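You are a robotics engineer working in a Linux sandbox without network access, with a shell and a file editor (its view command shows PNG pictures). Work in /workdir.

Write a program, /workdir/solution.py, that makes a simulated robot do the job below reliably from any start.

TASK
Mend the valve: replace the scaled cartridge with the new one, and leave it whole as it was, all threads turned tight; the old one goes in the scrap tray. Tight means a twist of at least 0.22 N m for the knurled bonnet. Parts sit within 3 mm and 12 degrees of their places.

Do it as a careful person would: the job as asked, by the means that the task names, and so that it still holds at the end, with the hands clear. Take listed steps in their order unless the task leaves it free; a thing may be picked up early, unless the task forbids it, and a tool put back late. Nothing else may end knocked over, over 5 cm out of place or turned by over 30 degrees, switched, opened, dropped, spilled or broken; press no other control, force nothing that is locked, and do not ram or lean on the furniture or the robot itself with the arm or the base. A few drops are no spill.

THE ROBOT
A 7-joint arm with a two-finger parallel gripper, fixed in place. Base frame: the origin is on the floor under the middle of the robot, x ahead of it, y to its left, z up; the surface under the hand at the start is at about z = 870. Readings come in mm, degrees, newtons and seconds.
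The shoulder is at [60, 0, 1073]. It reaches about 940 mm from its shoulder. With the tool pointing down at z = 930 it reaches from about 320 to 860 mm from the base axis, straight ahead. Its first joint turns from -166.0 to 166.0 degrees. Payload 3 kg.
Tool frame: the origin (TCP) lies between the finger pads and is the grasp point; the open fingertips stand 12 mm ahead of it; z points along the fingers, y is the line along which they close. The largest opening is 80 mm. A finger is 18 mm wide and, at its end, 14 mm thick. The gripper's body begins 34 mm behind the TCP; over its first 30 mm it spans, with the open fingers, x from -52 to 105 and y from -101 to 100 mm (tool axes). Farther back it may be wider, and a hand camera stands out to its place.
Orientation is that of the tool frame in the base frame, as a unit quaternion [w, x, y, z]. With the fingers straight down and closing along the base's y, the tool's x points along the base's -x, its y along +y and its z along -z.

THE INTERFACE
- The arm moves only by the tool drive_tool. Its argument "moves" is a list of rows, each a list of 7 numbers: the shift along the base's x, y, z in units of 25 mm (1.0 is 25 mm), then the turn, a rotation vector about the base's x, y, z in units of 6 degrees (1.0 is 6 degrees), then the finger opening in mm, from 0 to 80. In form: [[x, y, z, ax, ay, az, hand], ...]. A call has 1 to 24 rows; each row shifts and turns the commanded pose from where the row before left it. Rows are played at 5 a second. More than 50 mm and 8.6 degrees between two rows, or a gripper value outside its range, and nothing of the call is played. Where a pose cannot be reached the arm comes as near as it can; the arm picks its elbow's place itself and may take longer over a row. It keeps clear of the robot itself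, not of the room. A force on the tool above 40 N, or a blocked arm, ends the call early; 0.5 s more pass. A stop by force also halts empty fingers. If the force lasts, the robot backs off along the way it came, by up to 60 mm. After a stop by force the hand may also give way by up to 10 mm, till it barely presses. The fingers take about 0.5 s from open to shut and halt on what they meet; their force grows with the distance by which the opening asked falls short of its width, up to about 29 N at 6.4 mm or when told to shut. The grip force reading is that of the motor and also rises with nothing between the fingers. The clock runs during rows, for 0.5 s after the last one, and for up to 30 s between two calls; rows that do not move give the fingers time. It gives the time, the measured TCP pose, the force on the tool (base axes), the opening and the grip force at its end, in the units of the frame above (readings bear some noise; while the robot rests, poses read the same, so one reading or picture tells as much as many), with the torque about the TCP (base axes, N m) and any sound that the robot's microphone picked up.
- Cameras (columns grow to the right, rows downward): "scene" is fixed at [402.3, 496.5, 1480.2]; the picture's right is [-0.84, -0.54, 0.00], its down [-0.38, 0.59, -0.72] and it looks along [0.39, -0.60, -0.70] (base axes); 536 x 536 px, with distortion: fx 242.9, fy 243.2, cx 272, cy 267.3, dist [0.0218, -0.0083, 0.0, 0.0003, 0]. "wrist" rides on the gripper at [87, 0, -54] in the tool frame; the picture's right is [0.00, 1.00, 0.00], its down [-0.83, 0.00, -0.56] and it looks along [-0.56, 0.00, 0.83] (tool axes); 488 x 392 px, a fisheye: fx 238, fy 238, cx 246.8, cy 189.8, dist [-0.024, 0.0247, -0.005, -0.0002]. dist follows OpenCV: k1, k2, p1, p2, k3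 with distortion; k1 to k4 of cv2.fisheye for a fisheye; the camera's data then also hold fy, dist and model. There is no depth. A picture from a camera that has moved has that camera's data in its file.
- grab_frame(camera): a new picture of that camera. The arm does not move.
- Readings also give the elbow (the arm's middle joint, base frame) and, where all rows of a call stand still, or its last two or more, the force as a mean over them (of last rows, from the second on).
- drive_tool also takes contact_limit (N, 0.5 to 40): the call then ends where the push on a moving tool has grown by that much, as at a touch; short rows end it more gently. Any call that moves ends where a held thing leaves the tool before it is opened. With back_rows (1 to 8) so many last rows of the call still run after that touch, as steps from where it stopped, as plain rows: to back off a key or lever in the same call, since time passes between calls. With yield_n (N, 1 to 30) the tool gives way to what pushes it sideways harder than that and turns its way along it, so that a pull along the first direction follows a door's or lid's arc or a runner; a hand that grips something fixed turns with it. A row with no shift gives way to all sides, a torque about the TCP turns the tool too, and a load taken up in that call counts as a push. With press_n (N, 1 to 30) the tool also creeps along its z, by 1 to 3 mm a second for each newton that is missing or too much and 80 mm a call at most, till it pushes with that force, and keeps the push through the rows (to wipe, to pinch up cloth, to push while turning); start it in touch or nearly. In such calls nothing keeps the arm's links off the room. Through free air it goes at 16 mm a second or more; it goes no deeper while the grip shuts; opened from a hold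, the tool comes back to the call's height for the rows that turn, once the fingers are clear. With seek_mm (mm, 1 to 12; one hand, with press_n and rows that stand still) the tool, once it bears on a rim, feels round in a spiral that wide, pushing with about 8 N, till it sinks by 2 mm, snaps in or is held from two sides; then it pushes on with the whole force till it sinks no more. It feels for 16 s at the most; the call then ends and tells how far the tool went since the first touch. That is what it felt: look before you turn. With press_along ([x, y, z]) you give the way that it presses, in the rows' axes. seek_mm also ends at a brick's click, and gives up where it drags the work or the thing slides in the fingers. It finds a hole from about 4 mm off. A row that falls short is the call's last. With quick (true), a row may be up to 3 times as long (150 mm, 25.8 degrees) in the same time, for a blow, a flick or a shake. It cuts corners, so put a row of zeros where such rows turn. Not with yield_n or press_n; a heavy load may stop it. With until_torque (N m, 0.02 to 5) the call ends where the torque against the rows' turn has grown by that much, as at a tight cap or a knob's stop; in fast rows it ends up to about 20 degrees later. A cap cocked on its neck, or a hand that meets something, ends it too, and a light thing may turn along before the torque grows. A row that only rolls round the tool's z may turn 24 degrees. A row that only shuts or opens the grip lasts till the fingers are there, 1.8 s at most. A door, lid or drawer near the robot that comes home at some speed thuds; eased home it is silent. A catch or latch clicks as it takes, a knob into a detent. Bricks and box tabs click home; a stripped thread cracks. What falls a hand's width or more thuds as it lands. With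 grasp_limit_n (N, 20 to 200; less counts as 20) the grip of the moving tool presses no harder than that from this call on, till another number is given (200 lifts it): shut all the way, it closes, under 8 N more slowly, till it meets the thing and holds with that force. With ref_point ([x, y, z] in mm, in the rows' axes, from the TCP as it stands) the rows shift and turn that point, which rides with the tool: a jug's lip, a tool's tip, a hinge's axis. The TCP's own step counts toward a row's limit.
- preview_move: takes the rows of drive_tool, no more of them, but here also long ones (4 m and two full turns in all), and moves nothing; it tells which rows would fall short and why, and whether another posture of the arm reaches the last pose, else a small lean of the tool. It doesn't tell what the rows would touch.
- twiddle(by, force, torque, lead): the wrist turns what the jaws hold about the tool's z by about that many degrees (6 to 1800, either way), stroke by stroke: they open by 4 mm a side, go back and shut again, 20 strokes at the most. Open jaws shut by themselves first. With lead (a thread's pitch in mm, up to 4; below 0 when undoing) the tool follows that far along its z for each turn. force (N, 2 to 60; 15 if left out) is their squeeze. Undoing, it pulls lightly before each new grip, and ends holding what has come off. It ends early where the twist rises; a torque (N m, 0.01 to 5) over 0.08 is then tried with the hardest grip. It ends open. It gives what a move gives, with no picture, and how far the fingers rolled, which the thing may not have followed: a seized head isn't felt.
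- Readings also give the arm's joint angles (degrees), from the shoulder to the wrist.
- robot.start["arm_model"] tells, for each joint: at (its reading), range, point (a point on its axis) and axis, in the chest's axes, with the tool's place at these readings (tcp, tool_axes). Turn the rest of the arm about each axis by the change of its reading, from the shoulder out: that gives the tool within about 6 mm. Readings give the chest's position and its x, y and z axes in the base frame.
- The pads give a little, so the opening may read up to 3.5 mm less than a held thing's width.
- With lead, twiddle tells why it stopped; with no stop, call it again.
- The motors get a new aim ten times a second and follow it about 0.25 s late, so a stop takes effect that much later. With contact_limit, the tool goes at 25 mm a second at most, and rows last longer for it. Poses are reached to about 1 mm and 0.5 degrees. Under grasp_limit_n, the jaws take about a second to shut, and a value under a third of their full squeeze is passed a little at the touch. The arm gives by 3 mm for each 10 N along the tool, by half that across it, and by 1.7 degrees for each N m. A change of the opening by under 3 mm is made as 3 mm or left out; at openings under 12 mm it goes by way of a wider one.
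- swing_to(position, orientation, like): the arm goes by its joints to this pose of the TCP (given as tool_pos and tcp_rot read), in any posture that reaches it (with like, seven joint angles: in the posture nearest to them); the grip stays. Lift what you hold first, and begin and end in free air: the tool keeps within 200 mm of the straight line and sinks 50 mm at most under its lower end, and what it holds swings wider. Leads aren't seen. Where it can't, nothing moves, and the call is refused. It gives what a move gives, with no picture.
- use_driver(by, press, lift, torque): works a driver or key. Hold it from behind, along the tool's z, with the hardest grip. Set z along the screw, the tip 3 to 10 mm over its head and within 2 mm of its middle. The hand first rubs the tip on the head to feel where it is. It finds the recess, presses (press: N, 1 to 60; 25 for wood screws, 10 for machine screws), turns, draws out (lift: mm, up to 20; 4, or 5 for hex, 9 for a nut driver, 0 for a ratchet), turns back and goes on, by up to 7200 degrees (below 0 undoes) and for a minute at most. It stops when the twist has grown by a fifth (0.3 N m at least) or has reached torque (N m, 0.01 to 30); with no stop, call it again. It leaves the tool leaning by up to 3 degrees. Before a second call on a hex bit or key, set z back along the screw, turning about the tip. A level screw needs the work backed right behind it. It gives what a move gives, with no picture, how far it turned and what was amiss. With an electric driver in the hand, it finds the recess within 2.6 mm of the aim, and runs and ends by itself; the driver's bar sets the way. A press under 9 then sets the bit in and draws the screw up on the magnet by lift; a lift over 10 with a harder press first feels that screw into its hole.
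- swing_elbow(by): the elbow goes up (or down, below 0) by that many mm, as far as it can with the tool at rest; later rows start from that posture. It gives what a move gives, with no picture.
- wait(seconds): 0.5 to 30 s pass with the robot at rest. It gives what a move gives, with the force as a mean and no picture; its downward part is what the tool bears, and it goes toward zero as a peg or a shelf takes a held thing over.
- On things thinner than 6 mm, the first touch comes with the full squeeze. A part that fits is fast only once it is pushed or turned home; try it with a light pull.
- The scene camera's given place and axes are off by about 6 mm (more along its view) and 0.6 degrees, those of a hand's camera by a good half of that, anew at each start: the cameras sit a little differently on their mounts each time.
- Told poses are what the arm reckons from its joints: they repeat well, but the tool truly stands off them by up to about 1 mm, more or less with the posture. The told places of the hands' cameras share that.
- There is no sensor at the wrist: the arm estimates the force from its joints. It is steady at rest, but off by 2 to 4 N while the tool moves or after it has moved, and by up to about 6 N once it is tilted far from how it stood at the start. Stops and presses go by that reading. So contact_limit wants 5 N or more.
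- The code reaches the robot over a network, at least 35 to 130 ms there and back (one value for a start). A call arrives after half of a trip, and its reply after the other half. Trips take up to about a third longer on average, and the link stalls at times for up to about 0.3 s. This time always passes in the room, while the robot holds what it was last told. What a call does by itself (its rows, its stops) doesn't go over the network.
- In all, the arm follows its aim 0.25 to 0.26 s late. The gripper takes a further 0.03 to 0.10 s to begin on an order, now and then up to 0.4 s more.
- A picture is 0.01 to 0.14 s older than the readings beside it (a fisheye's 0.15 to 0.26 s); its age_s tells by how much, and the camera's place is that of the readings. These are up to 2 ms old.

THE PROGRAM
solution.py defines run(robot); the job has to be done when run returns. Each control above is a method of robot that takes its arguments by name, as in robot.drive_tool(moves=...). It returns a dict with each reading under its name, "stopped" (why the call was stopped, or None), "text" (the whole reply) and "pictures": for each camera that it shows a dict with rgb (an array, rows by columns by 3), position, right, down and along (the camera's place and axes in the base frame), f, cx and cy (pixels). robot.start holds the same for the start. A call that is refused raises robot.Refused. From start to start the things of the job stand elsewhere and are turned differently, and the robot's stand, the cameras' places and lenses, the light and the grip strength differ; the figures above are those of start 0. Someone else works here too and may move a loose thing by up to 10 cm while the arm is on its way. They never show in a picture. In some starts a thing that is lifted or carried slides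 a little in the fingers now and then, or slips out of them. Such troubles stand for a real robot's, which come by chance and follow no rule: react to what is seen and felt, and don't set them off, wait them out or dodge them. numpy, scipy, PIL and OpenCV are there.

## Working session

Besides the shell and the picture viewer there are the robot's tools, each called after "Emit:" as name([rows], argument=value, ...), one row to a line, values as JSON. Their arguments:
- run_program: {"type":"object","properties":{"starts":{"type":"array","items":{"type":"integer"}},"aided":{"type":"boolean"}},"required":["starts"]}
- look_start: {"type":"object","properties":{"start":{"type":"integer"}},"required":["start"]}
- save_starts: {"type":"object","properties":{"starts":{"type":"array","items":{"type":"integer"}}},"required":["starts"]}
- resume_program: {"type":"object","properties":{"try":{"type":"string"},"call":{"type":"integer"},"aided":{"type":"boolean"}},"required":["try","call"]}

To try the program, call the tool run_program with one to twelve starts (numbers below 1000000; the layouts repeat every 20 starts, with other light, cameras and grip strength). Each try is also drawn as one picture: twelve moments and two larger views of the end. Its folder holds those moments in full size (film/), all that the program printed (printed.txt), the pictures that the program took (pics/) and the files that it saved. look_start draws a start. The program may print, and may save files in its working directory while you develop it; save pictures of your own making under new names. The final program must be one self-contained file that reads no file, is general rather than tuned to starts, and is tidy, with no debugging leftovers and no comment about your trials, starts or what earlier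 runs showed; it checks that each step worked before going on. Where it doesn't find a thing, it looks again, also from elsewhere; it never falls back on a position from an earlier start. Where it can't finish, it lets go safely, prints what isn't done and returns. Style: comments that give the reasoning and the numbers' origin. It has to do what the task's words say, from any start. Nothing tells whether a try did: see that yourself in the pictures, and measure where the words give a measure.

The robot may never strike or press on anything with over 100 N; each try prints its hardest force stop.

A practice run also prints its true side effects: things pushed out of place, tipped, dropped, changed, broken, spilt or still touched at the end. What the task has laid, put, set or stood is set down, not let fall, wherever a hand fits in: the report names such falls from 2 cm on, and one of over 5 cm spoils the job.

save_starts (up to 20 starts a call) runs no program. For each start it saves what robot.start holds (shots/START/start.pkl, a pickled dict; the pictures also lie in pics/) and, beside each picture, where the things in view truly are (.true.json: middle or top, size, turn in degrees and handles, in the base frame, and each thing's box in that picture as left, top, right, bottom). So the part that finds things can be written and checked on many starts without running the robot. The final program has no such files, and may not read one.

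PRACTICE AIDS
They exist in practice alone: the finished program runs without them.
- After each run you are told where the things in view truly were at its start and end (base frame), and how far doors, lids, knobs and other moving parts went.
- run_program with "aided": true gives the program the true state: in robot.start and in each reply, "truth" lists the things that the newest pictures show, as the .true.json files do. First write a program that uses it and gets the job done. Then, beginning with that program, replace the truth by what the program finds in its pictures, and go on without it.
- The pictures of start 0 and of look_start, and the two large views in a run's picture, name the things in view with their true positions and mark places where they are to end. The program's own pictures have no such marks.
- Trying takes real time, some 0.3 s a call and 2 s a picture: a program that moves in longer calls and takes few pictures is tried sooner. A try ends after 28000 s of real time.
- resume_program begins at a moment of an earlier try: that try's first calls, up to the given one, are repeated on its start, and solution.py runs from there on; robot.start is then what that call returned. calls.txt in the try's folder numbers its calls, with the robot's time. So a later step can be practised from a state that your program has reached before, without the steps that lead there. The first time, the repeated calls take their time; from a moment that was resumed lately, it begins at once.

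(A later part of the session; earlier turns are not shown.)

```bash
cd /workdir && wc -l src/*.py && cat mk.sh && cat src/a_vision.py
```

```text
  583 src/a_vision.py
  166 src/b_arm.py
  727 src/c_job.py
  115 src/z_dev.py
 1591 total
#!/bin/sh
# mk.sh [final | drop keys...]
cd /workdir
if [ "$1" = final ]; then cat src/a_vision.py src/b_arm.py src/c_job.py > solution.py; else cat src/a_vision.py src/b_arm.py src/c_job.py src/z_dev.py > solution.py; echo "DROPS = '$*'.split()" >> solution.py; fi
python3 -c "import solution"
"""Replace the scaled cartridge of a shower valve with the new one.

The bonnet is unscrewed and parked on the bench, the old cartridge goes into
the scrap tray, the new one goes into the valve with its lug in the slot, and
the bonnet is screwed back on until the wrist feels it tight.

All things are found with the wrist camera, by fitting the outlines of
cylinders to edges in its pictures. Every step begins by looking and ends with
a check, so a step that went wrong (a part was moved, or slipped) is simply
begun again. Units are mm, degrees, N and N m.
"""
from collections import namedtuple
from contextlib import suppress
from itertools import islice

import cv2
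import numpy as np
from scipy import ndimage
from scipy.optimize import least_squares
from scipy.spatial.transform import Rotation


# ---------------------------------------------------------------- geometry

def unit(vectors):
    return vectors / (np.linalg.norm(vectors, axis=-1, keepdims=True) + 1e-9)


def wrap(angle):
    return (angle + 180) % 360 - 180


def spin(x=0.0, y=0.0, z=0.0):
    """The matrix of a rotation vector."""
    return Rotation.from_rotvec([x, y, z], degrees=True).as_matrix()


def rotation_vector(matrix):
    return Rotation.from_matrix(matrix).as_rotvec(degrees=True)


def bearing(vector):
    return np.degrees(np.arctan2(vector[1], vector[0]))


def apart(a, b):
    """The distance between two places, seen from above."""
    return np.hypot(a[0] - b[0], a[1] - b[1])


def grid(*axes):
    return np.stack(np.meshgrid(*axes, indexing="ij"), -1).reshape(-1, len(axes))


class Pose:
    """A rigid frame. `pose @ other` chains frames or carries points out of it."""

    def __init__(self, at=(0, 0, 0), axes=np.eye(3)):
        self.at = np.array(at, float)
        self.axes = axes

    def __matmul__(self, other):
        if isinstance(other, Pose):
            return Pose(self @ other.at, self.axes @ other.axes)
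        return np.asarray(other, float) @ self.axes.T + self.at

    def inverse(self):
        return Pose(-self.at @ self.axes, self.axes.T)

    def shifted(self, x=0.0, y=0.0, z=0.0):
        return Pose(self.at + (x, y, z), self.axes)

    def at_height(self, z):
        return self.shifted(z=z - self.at[2])

    @property
    def yaw(self):
        return bearing(self.axes[:, 0])

    @property
    def lean(self):
        """The angle between the frame's z and straight up."""
        return np.degrees(np.arccos(np.clip(self.axes[2, 2], -1, 1)))


# ------------------------------------------------------------------- parts
# Sizes were measured on the parts, from pictures and by touch. A part's frame
# has its origin in the middle of its underside, z up along its axis, and x
# towards the key: the cartridge's lug, or the valve's slot and blue pipe.

BENCH = 870.0           # height of the bench top, as the task gives it
NECK_TOP = BENCH + 106  # rim of the valve's bore
CARTRIDGE_SEAT = BENCH + 72   # underside of a cartridge that is fully home
BONNET_SEAT = BENCH + 89      # underside of the bonnet when it is tight
PITCH = 2.0             # of the bonnet's thread
THREAD = 4 * 360.0      # from where the thread takes to the seat
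SLEEVE_Z = 53.0         # the pipes' coloured sleeves, above the bench
SLEEVE_FROM, SLEEVE_TO = 77.1, 115.2    # and from the valve's axis
BODY_TOP, STEM_TOP = 42.0, 61.0         # of a cartridge
STEM_WIDTH = 10.0       # its square stem: 8.5 across the flats, 12 across the corners
TRAY_SIZE = (130.0, 75.0)
TRAY_FLOOR, TRAY_RIM = BENCH + 4, BENCH + 22
# A part that is let go at this lean settles on the nearest face; it would
# take twice as much to make it tip the other way.
SETTLES = 16

# A cylinder from end `a` to end `b`. `channel` is the picture channel in which
# its edges are sought, and `edges` says which of them show there:
#   "outer"  the silhouette          "crown"  only its arc at end b
#   "band"   the side's outline      "rim"    the whole circle at end b
#   "ring"   the circle at end b, where the side faces the eye
Drum = namedtuple("Drum", "a b radius edges channel")

VALVE = (Drum((SLEEVE_FROM, 0, SLEEVE_Z), (SLEEVE_TO, 0, SLEEVE_Z), 7.8, "band", "blue"),
         Drum((-SLEEVE_FROM, 0, SLEEVE_Z), (-SLEEVE_TO, 0, SLEEVE_Z), 7.8, "band", "red"))
CLOSED_VALVE = VALVE + (Drum((0, 0, 89), (0, 0, 117), 25.3, "crown", "rgb"),)
# What the hand has to keep off, as upright columns: x, y, radius and top.
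VALVE_COLUMNS = np.vstack([grid(np.arange(-110, 111, 20), [0], [17], [70]),             # pipes
                           grid([0], [-34, 34], [16], [70]),                            # side plugs
                           grid(np.arange(-108, 109, 12), [-31, 31], [15], [38])])      # wooden block

# `marks` are details that tell a part's top from its underside. `height` is
# that of its body, and `length` includes the stem; `hold` is the height at
# which the jaws best take the body.
Part = namedtuple("Part", "name body marks radius height length hold")
STEM = Drum((0, 0, BODY_TOP), (0, 0, STEM_TOP), 5.0, "outer", "rgb")
O_RING = Drum((0, 0, 8), (0, 0, 9), 17.7, "ring", "line")
SCALE = Drum((0, 0, BODY_TOP - 1), (0, 0, BODY_TOP), 17.0, "rim", "rgb")      # a white crust on the top
HOLE = Drum((0, 0, 27), (0, 0, 28), 8.6, "rim", "rgb")
BORE = Drum((0, 0, 1), (0, 0, 0), 21.5, "rim", "rgb")
# A cartridge's ends are chamfered by 1 mm.
NEW = Part("new cartridge", Drum((0, 0, 1), (0, 0, BODY_TOP - 1), 17.5, "outer", "blue"),
           (STEM, O_RING), 17.5, BODY_TOP, STEM_TOP, 32.0)
OLD = Part("old cartridge", Drum((0, 0, 1), (0, 0, BODY_TOP - 0.5), 17.6, "outer", "rgb"),
           (STEM, O_RING, SCALE), 17.5, BODY_TOP, STEM_TOP, 32.0)
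BONNET = Part("bonnet", Drum((0, 0, 0), (0, 0, 28), 25.3, "outer", "rgb"), (HOLE, BORE), 25.4, 28.0, 28.0, 14.0)


def middle(part, pose):
    return pose @ (0, 0, part.height / 2)


def hull(part, pose):
    """Points on a part's two rims and at its tip."""
    turns = np.radians(np.arange(0, 360, 20))
    rims = [(part.radius * np.cos(turn), part.radius * np.sin(turn), z) for turn in turns for z in (0, part.height)]
    return pose @ [*rims, (0, 0, part.length)]


def at_rest(part, pose, floor):
    """A pose that nearly stands or lies on a floor, made to do so exactly."""
    lean = 90 * round(pose.lean / 90)
    if abs(pose.lean - lean) > SETTLES or hull(part, pose)[:, 2].min() > floor + 6:
        return pose
    level = Pose(middle(part, pose), spin(z=bearing(pose.axes[:, 2])) @ spin(y=lean)) @ Pose((0, 0, -part.height / 2))
    return level.shifted(z=floor - hull(part, level)[:, 2].min())


def tray_rim(tray, inset):
    """Points all round the tray's rim, so far inside its outer edge."""
    points = grid(np.linspace(-1, 1, 21), np.linspace(-1, 1, 13))
    points = points[abs(points).max(1) == 1] * (np.array(TRAY_SIZE) / 2 - inset)
    return tray.at_height(TRAY_RIM) @ np.pad(points, ((0, 0), (0, 1)))


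def outline(drum, eyes, spacing):
    """Points on a drum's edges as seen from each eye, all in the part's frame.

    Returns the points, the edge's direction at each, and which of them show.
    """
    a, b = np.array(drum.a, float), np.array(drum.b, float)
    axis = unit(b - a)
    first = unit(np.cross(axis, (0, 1, 0)))
    angles = np.linspace(0, 2 * np.pi, int(2 * np.pi * drum.radius / spacing) + 6, endpoint=False)
    ring = np.outer(np.cos(angles), first) + np.outer(np.sin(angles), np.cross(axis, first))
    side = (eyes - a) @ ring.T > drum.radius
    # A line on the side is lost where that is seen at a grazing angle.
    square = (eyes - a) @ ring.T > drum.radius + 0.3 * np.linalg.norm(eyes - a, axis=1, keepdims=True)
    pieces = []
    for end, outward in ((a, -1), (b, 1)):
        face = (outward * (eyes - end) @ axis > 0)[:, None] & np.ones_like(side)
        shows = {"outer": side != face, "crown": face & ~side & (outward > 0),
                 "band": side, "rim": face & (outward > 0), "ring": square & (outward > 0)}[drum.edges]
        pieces.append((end + drum.radius * ring, np.cross(axis, ring), shows))
    if drum.edges in ("outer", "band"):
        # The two lines along which the line of sight grazes the side.
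        radial = eyes - a - np.outer((eyes - a) @ axis, axis)
        cosine = np.minimum(drum.radius / (np.linalg.norm(radial, axis=1, keepdims=True) + 1e-9), 1)
        count = int(np.linalg.norm(b - a) / spacing)
        line = a + np.outer((np.arange(count) + 0.5) / count, b - a)
        for sign in (-1, 1):
            graze = cosine * unit(radial) + sign * np.sqrt(1 - cosine ** 2) * np.cross(axis, unit(radial))
            pieces.append((line + drum.radius * graze[:, None], axis, np.tile(cosine < 1, count)))
    points = [np.broadcast_to(p, shows.shape + (3,)) for p, _, shows in pieces]
    ways = [np.broadcast_to(w, shows.shape + (3,)) for _, w, shows in pieces]
    return np.concatenate(points, 1), np.concatenate(ways, 1), np.hstack([p[2] for p in pieces])


# ------------------------------------------------------------------ vision

def sample(image, pixels):
    """Interpolated values of an image with channels, at (column, row) pixels."""
    where = [pixels[..., 1], pixels[..., 0]]
    return np.stack([ndimage.map_coordinates(image[..., c], where, order=1, mode="nearest")
                     for c in range(image.shape[2])], -1)


class View:
    """A picture of the wrist's fisheye camera, with its place."""

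    def __init__(self, picture, mount):
        told = Pose(picture["position"], np.array([picture[k] for k in ("right", "down", "along")]).T)
        self.pose = told @ mount
        self.focus = np.array([picture["f"], picture["fy"]])
        self.centre = np.array([picture["cx"], picture["cy"]])
        self.lens = np.r_[1, picture["dist"]]
        self.rgb = picture["rgb"].astype(np.float32)
        red, green, blue = cv2.split(self.rgb)
        # Linear in the colours, so that blur does not shift an edge. In "blue"
        # and "red" the thing is brighter than wood, brass and copper.
        self.channels = {"rgb": self.rgb, "blue": (blue - red)[..., None],
                         "red": (red - 2 * green)[..., None], "line": self.rgb.max(-1, keepdims=True)}
        # Masks by colour ratios, which hold in any brightness; the small
        # offsets keep out the grain of dark places.
        red, green, blue = cv2.split(cv2.GaussianBlur(self.rgb, (0, 0), 0.8))
        self.blue = (blue > 1.35 * red + 8) & (blue > 1.15 * green + 4)
        self.red = (red > 1.75 * green + 8) & (red > 1.6 * blue + 8) & (green < 1.35 * blue + 8)
        self.brass = (blue < 0.55 * red) & ~self.red | (green > 235)    # it may glare
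        # The room shows inside the lens's circle and above the gripper's body.
        rows, columns = red.shape
        self.open = np.zeros(red.shape, np.uint8)
        cv2.circle(self.open, np.int32(self.centre), int(1.03 * self.focus[0]), 1, -1)
        cv2.rectangle(self.open, (0, 0), (columns - 1, rows - 1), 0, 5)
        self.open[int(0.85 * rows):] = 0

    def hide(self, corners):
        """Leave out what lies behind a convex body close to the camera."""
        cv2.fillConvexPoly(self.open, cv2.convexHull(np.int32(self.project(corners))), 0)

    def project(self, points, correction=Pose()):
        local = (self.pose @ correction).inverse() @ points
        angle = np.arctan2(np.hypot(local[..., 0], local[..., 1]), local[..., 2])
        radius = angle * np.polyval(self.lens[::-1], angle ** 2)
        return self.centre + self.focus * unit(local[..., :2]) * radius[..., None]

    def on_plane(self, pixels, height):
        """Where the pixels' rays meet a level plane; far away if they do not."""
        offset = (np.asarray(pixels, float) - self.centre) / self.focus
        angles = np.linspace(0, 1.5, 300)
        angle = np.interp(np.linalg.norm(offset, axis=-1, keepdims=True),
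                          angles * np.polyval(self.lens[::-1], angles ** 2), angles)
        rays = np.concatenate([unit(offset) * np.sin(angle), np.cos(angle)], -1) @ self.pose.axes.T
        return self.pose.at + rays * (height - self.pose.at[2]) / np.minimum(rays[..., 2:], -0.01)

    def shows(self, pixels):
        return ndimage.map_coordinates(self.open, [pixels[..., 1], pixels[..., 0]], order=0) > 0

    def trace(self, drum, pose, spacing, shifts=np.zeros((1, 3))):
        """A drum's outline for each shift of its part: points in the part's
        frame, their pixels, the outward normals there, and which are in view."""
        points, ways, shown = outline(drum, pose.inverse() @ (self.pose.at - shifts), spacing)
        pixels = self.project(pose @ points + shifts[:, None])
        normals = unit(self.project(pose @ (points + 0.1 * ways) + shifts[:, None]) - pixels)
        normals = normals[..., ::-1] * (1, -1)
        inner = self.project(pose @ (np.add(drum.a, drum.b) / 2) + shifts[:, None])
        normals *= np.sign(np.sum((pixels - inner) * normals, -1, keepdims=True))
        return points, pixels, normals, shown & self.shows(pixels)

    def step_across(self, channel, pixels, normals, half):
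        """How much a channel falls across pixels; for "rgb" how much it changes,
        and for "line" how much darker it is there than to both sides."""
        image = self.channels[channel]
        if channel == "line":
            sides = np.minimum(sample(image, pixels - 3 * normals), sample(image, pixels + 3 * normals))
            return (sides - sample(image, pixels))[..., 0]
        change = sample(image, pixels - half * normals) - sample(image, pixels + half * normals)
        return np.linalg.norm(change, axis=-1) if channel == "rgb" else change[..., 0]

    def score(self, drum, pose, shifts, reach=2.0):
        """From 0 to 1, how well a drum's outline lies within `reach` pixels of
        edges, for each shift."""
        _, pixels, normals, shown = self.trace(drum, pose, 10.0, shifts)
        across = self.step_across(drum.channel, pixels, normals, reach)
        along = self.step_across(drum.channel, pixels, normals[..., ::-1] * (1, -1), reach)
        return np.sum(np.clip((across - abs(along)) / 40, 0, 1) * shown, 1) / np.maximum(shown.sum(1), 12)

    def find_edges(self, channel, pixels, normals, reach):
        """The offset of the best edge along each normal, and a weight for it."""
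        offsets = np.arange(-reach - 0.5, reach + 0.6, 0.5)
        normals = normals[:, None]
        steps = self.step_across(channel, pixels[:, None] + offsets[:, None] * normals, normals, 0.5)
        best = 1 + np.argmax(steps[:, 1:-1] * (1 - 0.4 * (offsets[1:-1] / reach) ** 2), 1)
        before, peak, after = (steps[np.arange(len(best)), best + k] for k in (-1, 0, 1))
< truncated lines 305-307 >
...er) / np.minimum(before - 2 * peak + after, -1e-6)
        # The parts are darker than the bench, whose light spills 0.3 px over them.
        return found * (offsets[best] + between + 0.3), found * np.minimum(peak / 20, 1)


# `support` is the share of the outline that lies on a clear edge.
Fit = namedtuple("Fit", "pose support correction")


def fit(drums, pose, views, spread, pivot=None, reaches=(5, 3, 2), mount_spread=(0,) * 6):
    """Move a part's pose until its outline lies on the edges in the views.

    `spread` says how far it is expected to shift along and turn about the axes
    of `pivot` (0: not at all), and `mount_spread` the same for the camera on
    its mount. `reaches` are the pixels searched on each side, round by round.
    """
    pivot = pivot or Pose(pose.at)
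    local = pivot.inverse() @ pose
    spread = np.array([*spread, *mount_spread], float)
    free = spread > 0

    def unpack(x):
        d = np.zeros(12)
        d[free] = x * spread[free]
        return pivot @ Pose(d[:3], spin(*d[3:6])) @ local, Pose(d[6:9], spin(*d[9:]))

    def misses(x):
        moved, correction = unpack(x)
        return np.concatenate([np.sum((view.project(moved @ points, correction) - edges) * normals, 1)
                               for view, points, edges, normals, _ in matches])

    def cost(x):
        # Edges that belong to something else count no more than a near miss.
        miss = misses(x)
        return np.r_[weights * miss / np.hypot(1, 2 * miss / reach), x]

    x = np.zeros(free.sum())
    for reach in reaches:
        moved, correction = unpack(x)
        matches = []
        for view in views:
            for drum in drums:
                points, _, normals, shown = view.trace(drum, moved, 3.0)
                points, normals = points[shown], normals[shown]
                pixels = view.project(moved @ points, correction)
                offsets, weights = view.find_edges(drum.channel, pixels, normals, reach)
                matches.append((view, points, pixels + offsets[:, None] * normals, normals, weights))
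        weights = np.concatenate([match[-1] for match in matches])
        x = least_squares(cost, x, max_nfev=15).x
    moved, correction = unpack(x)
    # A few points at the picture's border must not pass for a whole outline.
    return Fit(moved, np.sum(weights * (abs(misses(x)) < 1.2)) / max(len(weights), 24), correction)


def blobs(mask, least):
    """The pixels of each patch of a mask that has at least so many."""
    count, labels = cv2.connectedComponents(mask.astype(np.uint8))
    sizes = np.bincount(labels.ravel())
    return [np.argwhere(labels == k)[:, ::-1] for k in range(1, count) if sizes[k] >= least]


def find_valve(view):
    """The valve's pose, from a blue and a red sleeve the right distance apart."""
    blue, red = ([view.on_plane(blob.mean(0), BENCH + SLEEVE_Z) for blob in blobs(mask, 12)]
                 for mask in (view.blue, view.red))
    fits = []
    for cold in blue:
        for hot in red:
            # The bonnet may hide a part of the far sleeve, hence the wide margin.
            if abs(apart(cold, hot) - SLEEVE_FROM - SLEEVE_TO) < 28 and apart(cold, (0, 0)) < 1000:
                guess = Pose((cold + hot) / 2, spin(z=bearing(cold - hot))).at_height(BENCH)
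                fits.append(fit(VALVE, guess, [view], (10, 10, 0, 0, 0, 5), reaches=(9, 6, 3, 2)))
    best = max(fits, key=lambda found: found.support, default=None)
    return best.pose if best and best.support > 0.55 else None


def calibrate(pictures, valve):
    """Fit the valve's pose and the camera's mount to pictures at several headings.

    An offset of the camera turns with the hand and the valve does not, which
    tells the two apart.
    """
    # Each picture alone shows the valve displaced by the camera's offset,
    # which can reach 10 mm: too far for the edges of all to be matched at once.
    shifts = grid(np.arange(-24, 25, 2.0), np.arange(-24, 25, 2.0), np.arange(-15, 16, 3.0))
    equations, displacements = [], []
    for picture in pictures:
        view = View(picture, Pose())
        shift = shifts[np.argmax(sum(view.score(drum, valve, shifts) for drum in CLOSED_VALVE))]
        alone = fit(CLOSED_VALVE, valve.shifted(*shift), [view], (3, 3, 3, 0, 0, 2))
        equations.append(np.hstack([np.eye(3, 2), -view.pose.axes]))
        displacements.append(alone.pose.at - valve.at)
    x, y, *offset = np.linalg.lstsq(np.vstack(equations), np.hstack(displacements), rcond=None)[0]
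    found = fit(CLOSED_VALVE, valve.shifted(x, y), [View(picture, Pose(offset)) for picture in pictures],
                (5, 5, 0, 0, 0, 3), reaches=(6, 4, 2, 2), mount_spread=(3, 3, 3, 0.35, 0.35, 0.35))
    return found._replace(correction=Pose(offset) @ found.correction)


def find_tray(view):
    """The tray's pose, with x along it: the red patch that has its size."""
    for blob in blobs(view.red, 150):
        places = view.on_plane(blob, TRAY_RIM - 3)[:, :2].astype(np.float32)
        centre, sides, angle = cv2.minAreaRect(places)
        if np.all(abs(np.sort(sides)[::-1] - TRAY_SIZE) < 14):
            return Pose((*centre, TRAY_FLOOR), spin(z=angle + 90 * (sides[1] > sides[0])))
    return None


def tray_is_at(view, tray):
    """Whether the tray is still there, from a view that may show only some of it."""
    pixels = view.project(tray_rim(tray, 9))
    whole = cv2.morphologyEx(view.red.astype(np.float32), cv2.MORPH_CLOSE, np.ones((21, 21)))    # despite its gloss
    red = sample(whole[..., None], pixels[view.shows(pixels)])
    return len(red) > 15 and red.mean() > 0.8


def cartridge_in(view, valve):
    """The cartridge whose top shows in the valve. None if there is only brass:
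    the bonnet is on, or the bore is empty."""
    ring = [(13 * np.cos(turn), 13 * np.sin(turn), BODY_TOP) for turn in np.arange(0, 6.2, 0.2)]
    red, _, blue = np.median(sample(view.rgb, view.project(valve.at_height(CARTRIDGE_SEAT) @ ring)), 0)
    # Blue over red is 0.35 for brass, 0.85 for the scale and 2.7 for the new plastic.
    return NEW if blue > 1.5 * red else OLD if blue > 0.6 * red else None


def height_on_valve(view, valve, part, seat):
    """How far above its seat a part stands in or on the valve, to 2 mm; None
    if it does not. Only the far edge of its top is sure to show."""
    drums = [part.body._replace(edges="crown", channel="rgb"), *([HOLE] if part is BONNET else [])]
    fits = [fit(drums, valve.at_height(seat + z), [view], (0.7, 0.7, 3, 0, 0, 0), reaches=(3, 2))
            for z in range(0, 16, 4)]
    found = max(fits, key=lambda one: one.support)
    return found.pose.at[2] - seat if found.support > 0.4 else None


def coloured_like(view, part):
    return view.blue if part is NEW else view.brass if part is BONNET else ~(view.blue | view.red)


def change(view, earlier):
    """From 0 to 1, how much each pixel's tint differs from a picture taken at
    the same pose. Unlike the brightness, the tint ignores shadows."""
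    logs = (np.log(cv2.GaussianBlur(one.rgb, (0, 0), 1) + 10) for one in (view, earlier))
    now, then = (log[..., 1:] - log[..., :1] for log in logs)
    now -= np.median(now - then, axis=(0, 1))
    # Poses repeat to a pixel, so only what exceeds the neighbours counts.
    around = np.ones((3, 3))
    excess = np.maximum(now - cv2.dilate(then, around), cv2.erode(then, around) - now).max(-1)
    # Grain gives 0.02, and the old cartridge on wood 0.15.
    return np.clip((excess - 0.02) / 0.1, 0, 1)


def leads(part, views, earlier, centre):
    """Places where several wide views agree that a part may be, the likeliest first."""
    places = disc(centre, 440, 5, BENCH + np.arange(16, 130, 8))
    places = places[apart(places.T, (0, 0)) < 860]
    pixels = [view.project(places) for view in views]
    # Blue is sign enough for the new cartridge; the others look too much like wood.
    signs = [coloured_like(view, part) * view.open * (1.0 if part is NEW else change(view, then))
             for view, then in zip(views, earlier)]
    while True:
        votes = np.prod([sample(cv2.GaussianBlur(sign, (0, 0), 6)[..., None], where)[:, 0] + 0.05
                         for sign, where in zip(signs, pixels)], 0)
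        best = np.argmax(votes)
        if votes[best] < 0.003:     # more than one view alone can give
            return
        yield places[best]
        for sign, where in zip(signs, pixels):
            cv2.circle(sign, np.int32(where[best]), 18, 0, -1)      # a part's size from up there


def disc(centre, radius, step, heights):
    """Places on a grid within a circle, at some heights."""
    steps = np.arange(-radius, radius + 1, step)
    places = grid(steps + centre[0], steps + centre[1], heights)
    return places[apart(places.T, centre) <= radius]


def guesses(views, part, leans, middles, reach):
    """Rough poses of a part with one of some leans and its middle at one of
    some places: the best first, and each unlike those before."""
    for view in views:
        share = cv2.blur(coloured_like(view, part).astype(np.float32), (15, 15))
        middles = middles[sample(share[..., None], view.project(middles))[:, 0] > 0.4]
    if not len(middles):
        return
    poses = [Pose(axes=spin(z=yaw) @ spin(y=lean)) @ Pose((0, 0, -part.height / 2))
             for lean in leans for yaw in range(0, 360, 15 if lean % 180 else 360)]
    axes = np.array([pose.axes[:, 2] for pose in poses])
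    scores = np.array([sum(view.score(part.body, pose, middles, reach) for view in views) for pose in poses])
    while scores.max() > 0:
        which, where = np.unravel_index(np.argmax(scores), scores.shape)
        yield poses[which].shifted(*middles[where])
        scores[np.ix_(abs(axes @ axes[which]) > 0.9, np.linalg.norm(middles - middles[where], axis=1) < 10)] = 0


def fit_either_way(views, part, pose, spread, reaches):
    """Fit a part's body, then its marks too, as it is and turned end for end."""
    centre = Pose((0, 0, part.height / 2))
    pose = fit([part.body], pose, views, spread, pose @ centre, reaches).pose
    return [fit([part.body, *part.marks], one, views, spread, one @ centre, (4, 3, 2))
            for one in (pose, pose @ Pose((0, 0, part.height), spin(y=180)))]


def find_standing(view, part, place):
    """The pose of a part that still stands upright at about a place, from one view."""
    rough = guesses([view], part, [0], disc(place, 18, 3, [place[2]]), 2)
    fits = [fit([part.body], pose, [view], (4, 4, 1, 0, 0, 0)) for pose in islice(rough, 3)]
    best = max(fits, key=lambda found: found.support, default=None)
    return best.pose if best and best.support > 0.52 else None


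def find_fallen(views, part, place, floor):
    """The pose of a part that lies near a place in any way, with its middle
    above the height `floor`, from views on all sides of it."""
    heights = max(place[2], floor) + np.arange(-24, 25, 6)
    rough = guesses(views, part, range(0, 91, 18), disc(place, 24, 4, heights[heights > floor]), 3)
    fits = [found for pose in islice(rough, 8)
            for found in fit_either_way(views, part, pose, (5, 5, 5, 15, 15, 0), (6, 4, 3))
            if middle(part, found.pose)[2] > floor]
    best = max(fits, key=lambda found: found.support, default=None)
    return best.pose if best and best.support > 0.4 else None


def find_key(view, pose):
    """The upright new cartridge's pose, turned so that x points to its lug.

    A white stripe on the top marks the lug. Returns None if it does not show.
    """
    angles = np.arange(360.0)
    radii, turns = np.meshgrid(np.arange(9.5, 16, 1.0), np.radians(angles), indexing="ij")
    points = pose @ np.stack([radii * np.cos(turns), radii * np.sin(turns), np.full_like(radii, BODY_TOP)], -1)
    whiteness = sample(view.rgb, view.project(points)).min(-1)
    # The stem, whose end may glint, hides what lies behind it.
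    hidden = np.zeros(radii.shape, bool)
    for height in np.linspace(BODY_TOP, STEM_TOP, 6):
        hidden |= np.linalg.norm(view.project(points) - view.project(pose @ (0, 0, height)), axis=-1) \
            < 7 * view.focus[0] / np.linalg.norm(pose @ (0, 0, height) - view.pose.at)
    profile = np.sum((whiteness - np.median(whiteness)) * ~hidden, 0) / np.maximum(np.sum(~hidden, 0), 2)
    # The stripe is 3 mm wide: about 14 degrees of this ring.
    ridge = ndimage.gaussian_filter1d(profile, 4, mode="wrap") - ndimage.gaussian_filter1d(profile, 20, mode="wrap")
    best = np.argmax(ridge)
    rival = ridge[abs(wrap(angles - best)) > 30].max()
    if ridge[best] < max(12, 2 * rival):
        return None
    return pose @ Pose(axes=spin(z=angles[best]))


class Clutter:
    """A map of where the bench is not bare, from one view."""

    CELL = 4.0

    def __init__(self, view, centre):
        steps = np.arange(-440, 441, self.CELL)
        self.corner = centre[:2] + steps[0]
        self.places = grid(steps + centre[0], steps + centre[1], [BENCH]).reshape(len(steps), len(steps), 3)
        pixels = view.project(self.places)
        # The tint does not depend on light and shade; the median wipes out
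        # grain and thin lines such as joints in the top.
        colour = cv2.medianBlur(sample(view.rgb, pixels), 5) + 8
        tint = np.log(colour[..., 0] / colour[..., 2])
        # Most of what lies round the valve is bench, so that gives the bench's tint.
        tint -= np.median(tint[np.linalg.norm(self.places - centre, axis=-1) < 200])
        # Stone, cloth and paper are greyer than wood, but so is wood in glare.
        self.map = (tint < np.where(colour[..., 0] > 255, -0.22, -0.10)) | (tint > 0.18) | ~view.shows(pixels)
        # The tray and the new cartridge are kept track of by themselves.
        tracked = cv2.dilate((view.blue | view.red).astype(np.float32), np.ones((7, 7)))
        self.map &= sample(tracked[..., None], pixels)[..., 0] < 0.5
        # A patch over 130 mm wide is the floor if it lies on the robot's side. Else it
        # is hidden by something tall, like the lamp, which gets a berth of 35 mm.
        cores = self.distances(~ndimage.binary_fill_holes(self.map)) > 65
        behind = self.places[..., 0] > centre[0]
        self.tall = self.distances(cores & behind) < 65 + 35
        self.floor = self.distances(cores & ~behind) < 65 + self.CELL

    def distances(self, cells):
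        """For each place of the map, its distance from the nearest of some cells."""
        return ndimage.distance_transform_edt(~cells) * self.CELL

    def under(self, points, tall=False):
        """Which of the points lie over clutter, or over tall clutter."""
        cells = np.clip(np.int32((points[:, :2] - self.corner) / self.CELL + 0.5), 0, len(self.map) - 1)
        cells = tuple(cells.T)
        return self.tall[cells] if tall else self.map[cells] & ~self.floor[cells]

    def mark(self, place, radius):
        self.map |= apart(self.places.T, place).T < radius
```

```bash
cd /workdir && cat src/b_arm.py && sed -n 300,310p src/a_vision.py
```

```text
# --------------------------------------------------------------------- arm

class Mishap(Exception):
    """A step did not work out and has to be begun again."""


DOWN = np.diag([-1.0, 1.0, -1.0])   # the tool's axes, pointing down at heading 0
FINGER_WIDTH = 18.0
SWING = 135.0   # the hand turns this far to either side of its easy heading


def hand(at, heading, tilt=0.0):
    """A tool pose: pointing down, turned about the vertical by `heading`, and
    tilted about the line of the jaws (above 0 lifts the camera's side)."""
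    return Pose(at, spin(z=heading) @ DOWN @ spin(y=tilt))


def easy_heading(at):
    """The heading at which the last joint stands in the middle of its range."""
    return bearing(at) + 45


def heading_of(tool):
    """A tool pose's heading, counted the way round that the last joint allows."""
    easy = easy_heading(tool.at)
    return easy + wrap(bearing(tool.axes[:, 1]) - 90 - easy)


def strain(tool):
    return abs(heading_of(tool) - easy_heading(tool.at))


def within_reach(place, height):
    """The point at a height over a place, drawn towards the robot as far as the
    arm needs; it reaches 860 mm near the bench, and less the higher it is."""
    reach = 850 - 0.33 * (height - BENCH)
    return np.array([*np.multiply(place[:2], min(1, reach / apart(place, (0, 0)))), height])


def between(start, end, step, turn):
    """Tool poses all along a straight way, at most `step` mm and `turn` degrees apart."""
    ends = np.array([[*p.at, heading_of(p), *rotation_vector(hand(p.at, heading_of(p)).axes.T @ p.axes)]
                     for p in (start, end)])
    shift, turned = (np.linalg.norm(change) for change in np.split(ends[1] - ends[0], [3]))
    return [Pose(row[:3], spin(z=row[3]) @ DOWN @ spin(*row[4:]))
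            for row in np.linspace(*ends, int(max(shift / step, turned / turn)) + 2)]


def finger_points(opening):
    """The corners of each finger in the tool frame, from the sizes in the task."""
    return np.array([[(x, side * (opening / 2 + out), z) for x in (-FINGER_WIDTH / 2, FINGER_WIDTH / 2)
                      for out, z in ((0, 12), (14, 12), (26, -20), (0, -20))] for side in (-1, 1)])


def hand_points(opening):
    """Points on the hand and the wrist in the tool frame. Along the edges that
    may come lowest they lie so close that the tray's rim cannot pass between."""
    body = grid(np.linspace(-52, 52, 7), np.linspace(-101, 101, 21), [-34])
    back = grid([-52, 0, 52], np.linspace(-101, 101, 9), [-64, -94])
    camera = grid(np.linspace(60, 105, 6), np.linspace(-25, 25, 6), [-54, -85])
    wrist = [(55 * np.cos(turn), 55 * np.sin(turn), z) for turn in np.arange(0, 6.2, 0.52) for z in (-130, -170, -210)]
    # Nothing else may come between the jaws, or it would be pinched too.
    jaws = grid([0], np.linspace(-1, 1, 15) * (opening / 2 + 14), [12])
    return np.vstack([body, back, camera, wrist, jaws, *finger_points(opening)])


class Arm:
    """Turns poses into rows for drive_tool, and watches the grip."""

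    def __init__(self, robot):
        self.robot = robot
        self.reading = robot.start
        self.opening = 80.0
        self.gripped = None     # width of what the jaws hold

    @property
    def pose(self):
        w, x, y, z = self.reading["tcp_rot"]
        return Pose(self.reading["tool_pos"], Rotation.from_quat([x, y, z, w]).as_matrix())

    def rows(self, steps):
        """Steps (shift, rotation vector) in the units of drive_tool."""
        return [[float(v) for v in (*np.divide(step[:3], 25), *np.divide(step[3:], 6), self.opening)]
                for step in steps]

    def play(self, steps, **stops):
        """Play steps. False if one of `stops` ended them."""
        for first in range(0, len(steps), 24):
            self.reading = self.robot.drive_tool(moves=self.rows(steps[first:first + 24]), **stops)
            if self.gripped and self.reading["grip_width"] < self.gripped - 5:
                self.gripped = None
                raise Mishap("the part slipped out of the fingers")
            if self.reading["stopped"]:
                if not stops:
                    raise Mishap(self.reading["stopped"])
                return False
        return True

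    def way(self, targets, step, turn):
        """Steps through some tool poses, of at most `step` mm and `turn` degrees."""
        poses = [self.pose]
        for target in targets:
            poses += between(poses[-1], target, step, turn)[1:]
        return [(*b.at - a.at, *rotation_vector(b.axes @ a.axes.T)) for a, b in zip(poses, poses[1:])]

    def reaches(self, *targets):
        return "would fall short" not in self.robot.preview_move(moves=self.rows(self.way(targets, 150, 20)))

    def goto(self, *targets, step=45.0):
        # The arm lags its aim, and the pictures lag the arm: end on a still row.
        self.play(self.way(targets, step, 8) + [np.zeros(6)])
        miss = targets[-1].inverse() @ self.pose
        if np.linalg.norm(miss.at) > 8 or np.linalg.norm(rotation_vector(miss.axes)) > 5:
            raise Mishap("the arm fell short of its aim")

    def settle(self, target, point=(0, 0, 0)):
        """Go to a pose, and correct it for a point of the tool. About half of
        the error is play in the joints, which changes with the next move."""
        self.goto(target, step=20)
        self.play([(*(target @ point - self.pose @ point) / 2, 0, 0, 0)])

    def feel_down(self, height, step=1.5):
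        """Sink to a height of the TCP, or until something bears the tool.

        The force reading is noisy, so a touch counts only if a second push
        gains no ground.
        """
        for _ in range(6):
            before = self.pose.at[2]
            count = int(abs(before - height) / step) + 1
            if self.play([(0, 0, (height - before) / count, 0, 0, 0)] * count, contact_limit=6):
                break
            if before - self.pose.at[2] < 0.7:
                break

    def rise(self, by, step=10.0, rest=0):
        """Shift the aim up (or down). Against something fixed, that is a push."""
        count = int(abs(by) / step) + 1
        self.play([(0, 0, by / count, 0, 0, 0)] * count + [np.zeros(6)] * rest)

    def roll(self, by, step=23.9, rest=0, **stops):
        """Turn about the vertical through the TCP; returns how far it went."""
        before = heading_of(self.pose)
        count = int(abs(by) / step - 1e-6) + 1
        self.play([(0, 0, 0, 0, 0, by / count)] * count + [np.zeros(6)] * rest, **stops)
        return heading_of(self.pose) - before

    def open(self, opening):
        self.gripped = None
        self.opening = opening
        self.play([np.zeros(6)] * 2)

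    def grip(self, width):
        """Shut the jaws on something of a known width."""
        self.opening = 0.0
        self.play([np.zeros(6)] * 2)
        if abs(self.reading["grip_width"] - width) > 3.6:    # the pads give by up to 3.5 mm
            raise Mishap("the jaws did not close on the part")
        self.gripped = self.reading["grip_width"]

    def load(self):
        """The upward force on the tool, as a mean over some still rows."""
        self.play([np.zeros(6)] * 3)
        return self.reading["mean force"][2]

# `support` is the share of the outline that lies on a clear edge.
Fit = namedtuple("Fit", "pose support correction")


def fit(drums, pose, views, spread, pivot=None, reaches=(5, 3, 2), mount_spread=(0,) * 6):
    """Move a part's pose until its outline lies on the edges in the views.

    `spread` says how far it is expected to shift along and turn about the axes
    of `pivot` (0: not at all), and `mount_spread` the same for the camera on
    its mount. `reaches` are the pixels searched on each side, round by round.
```

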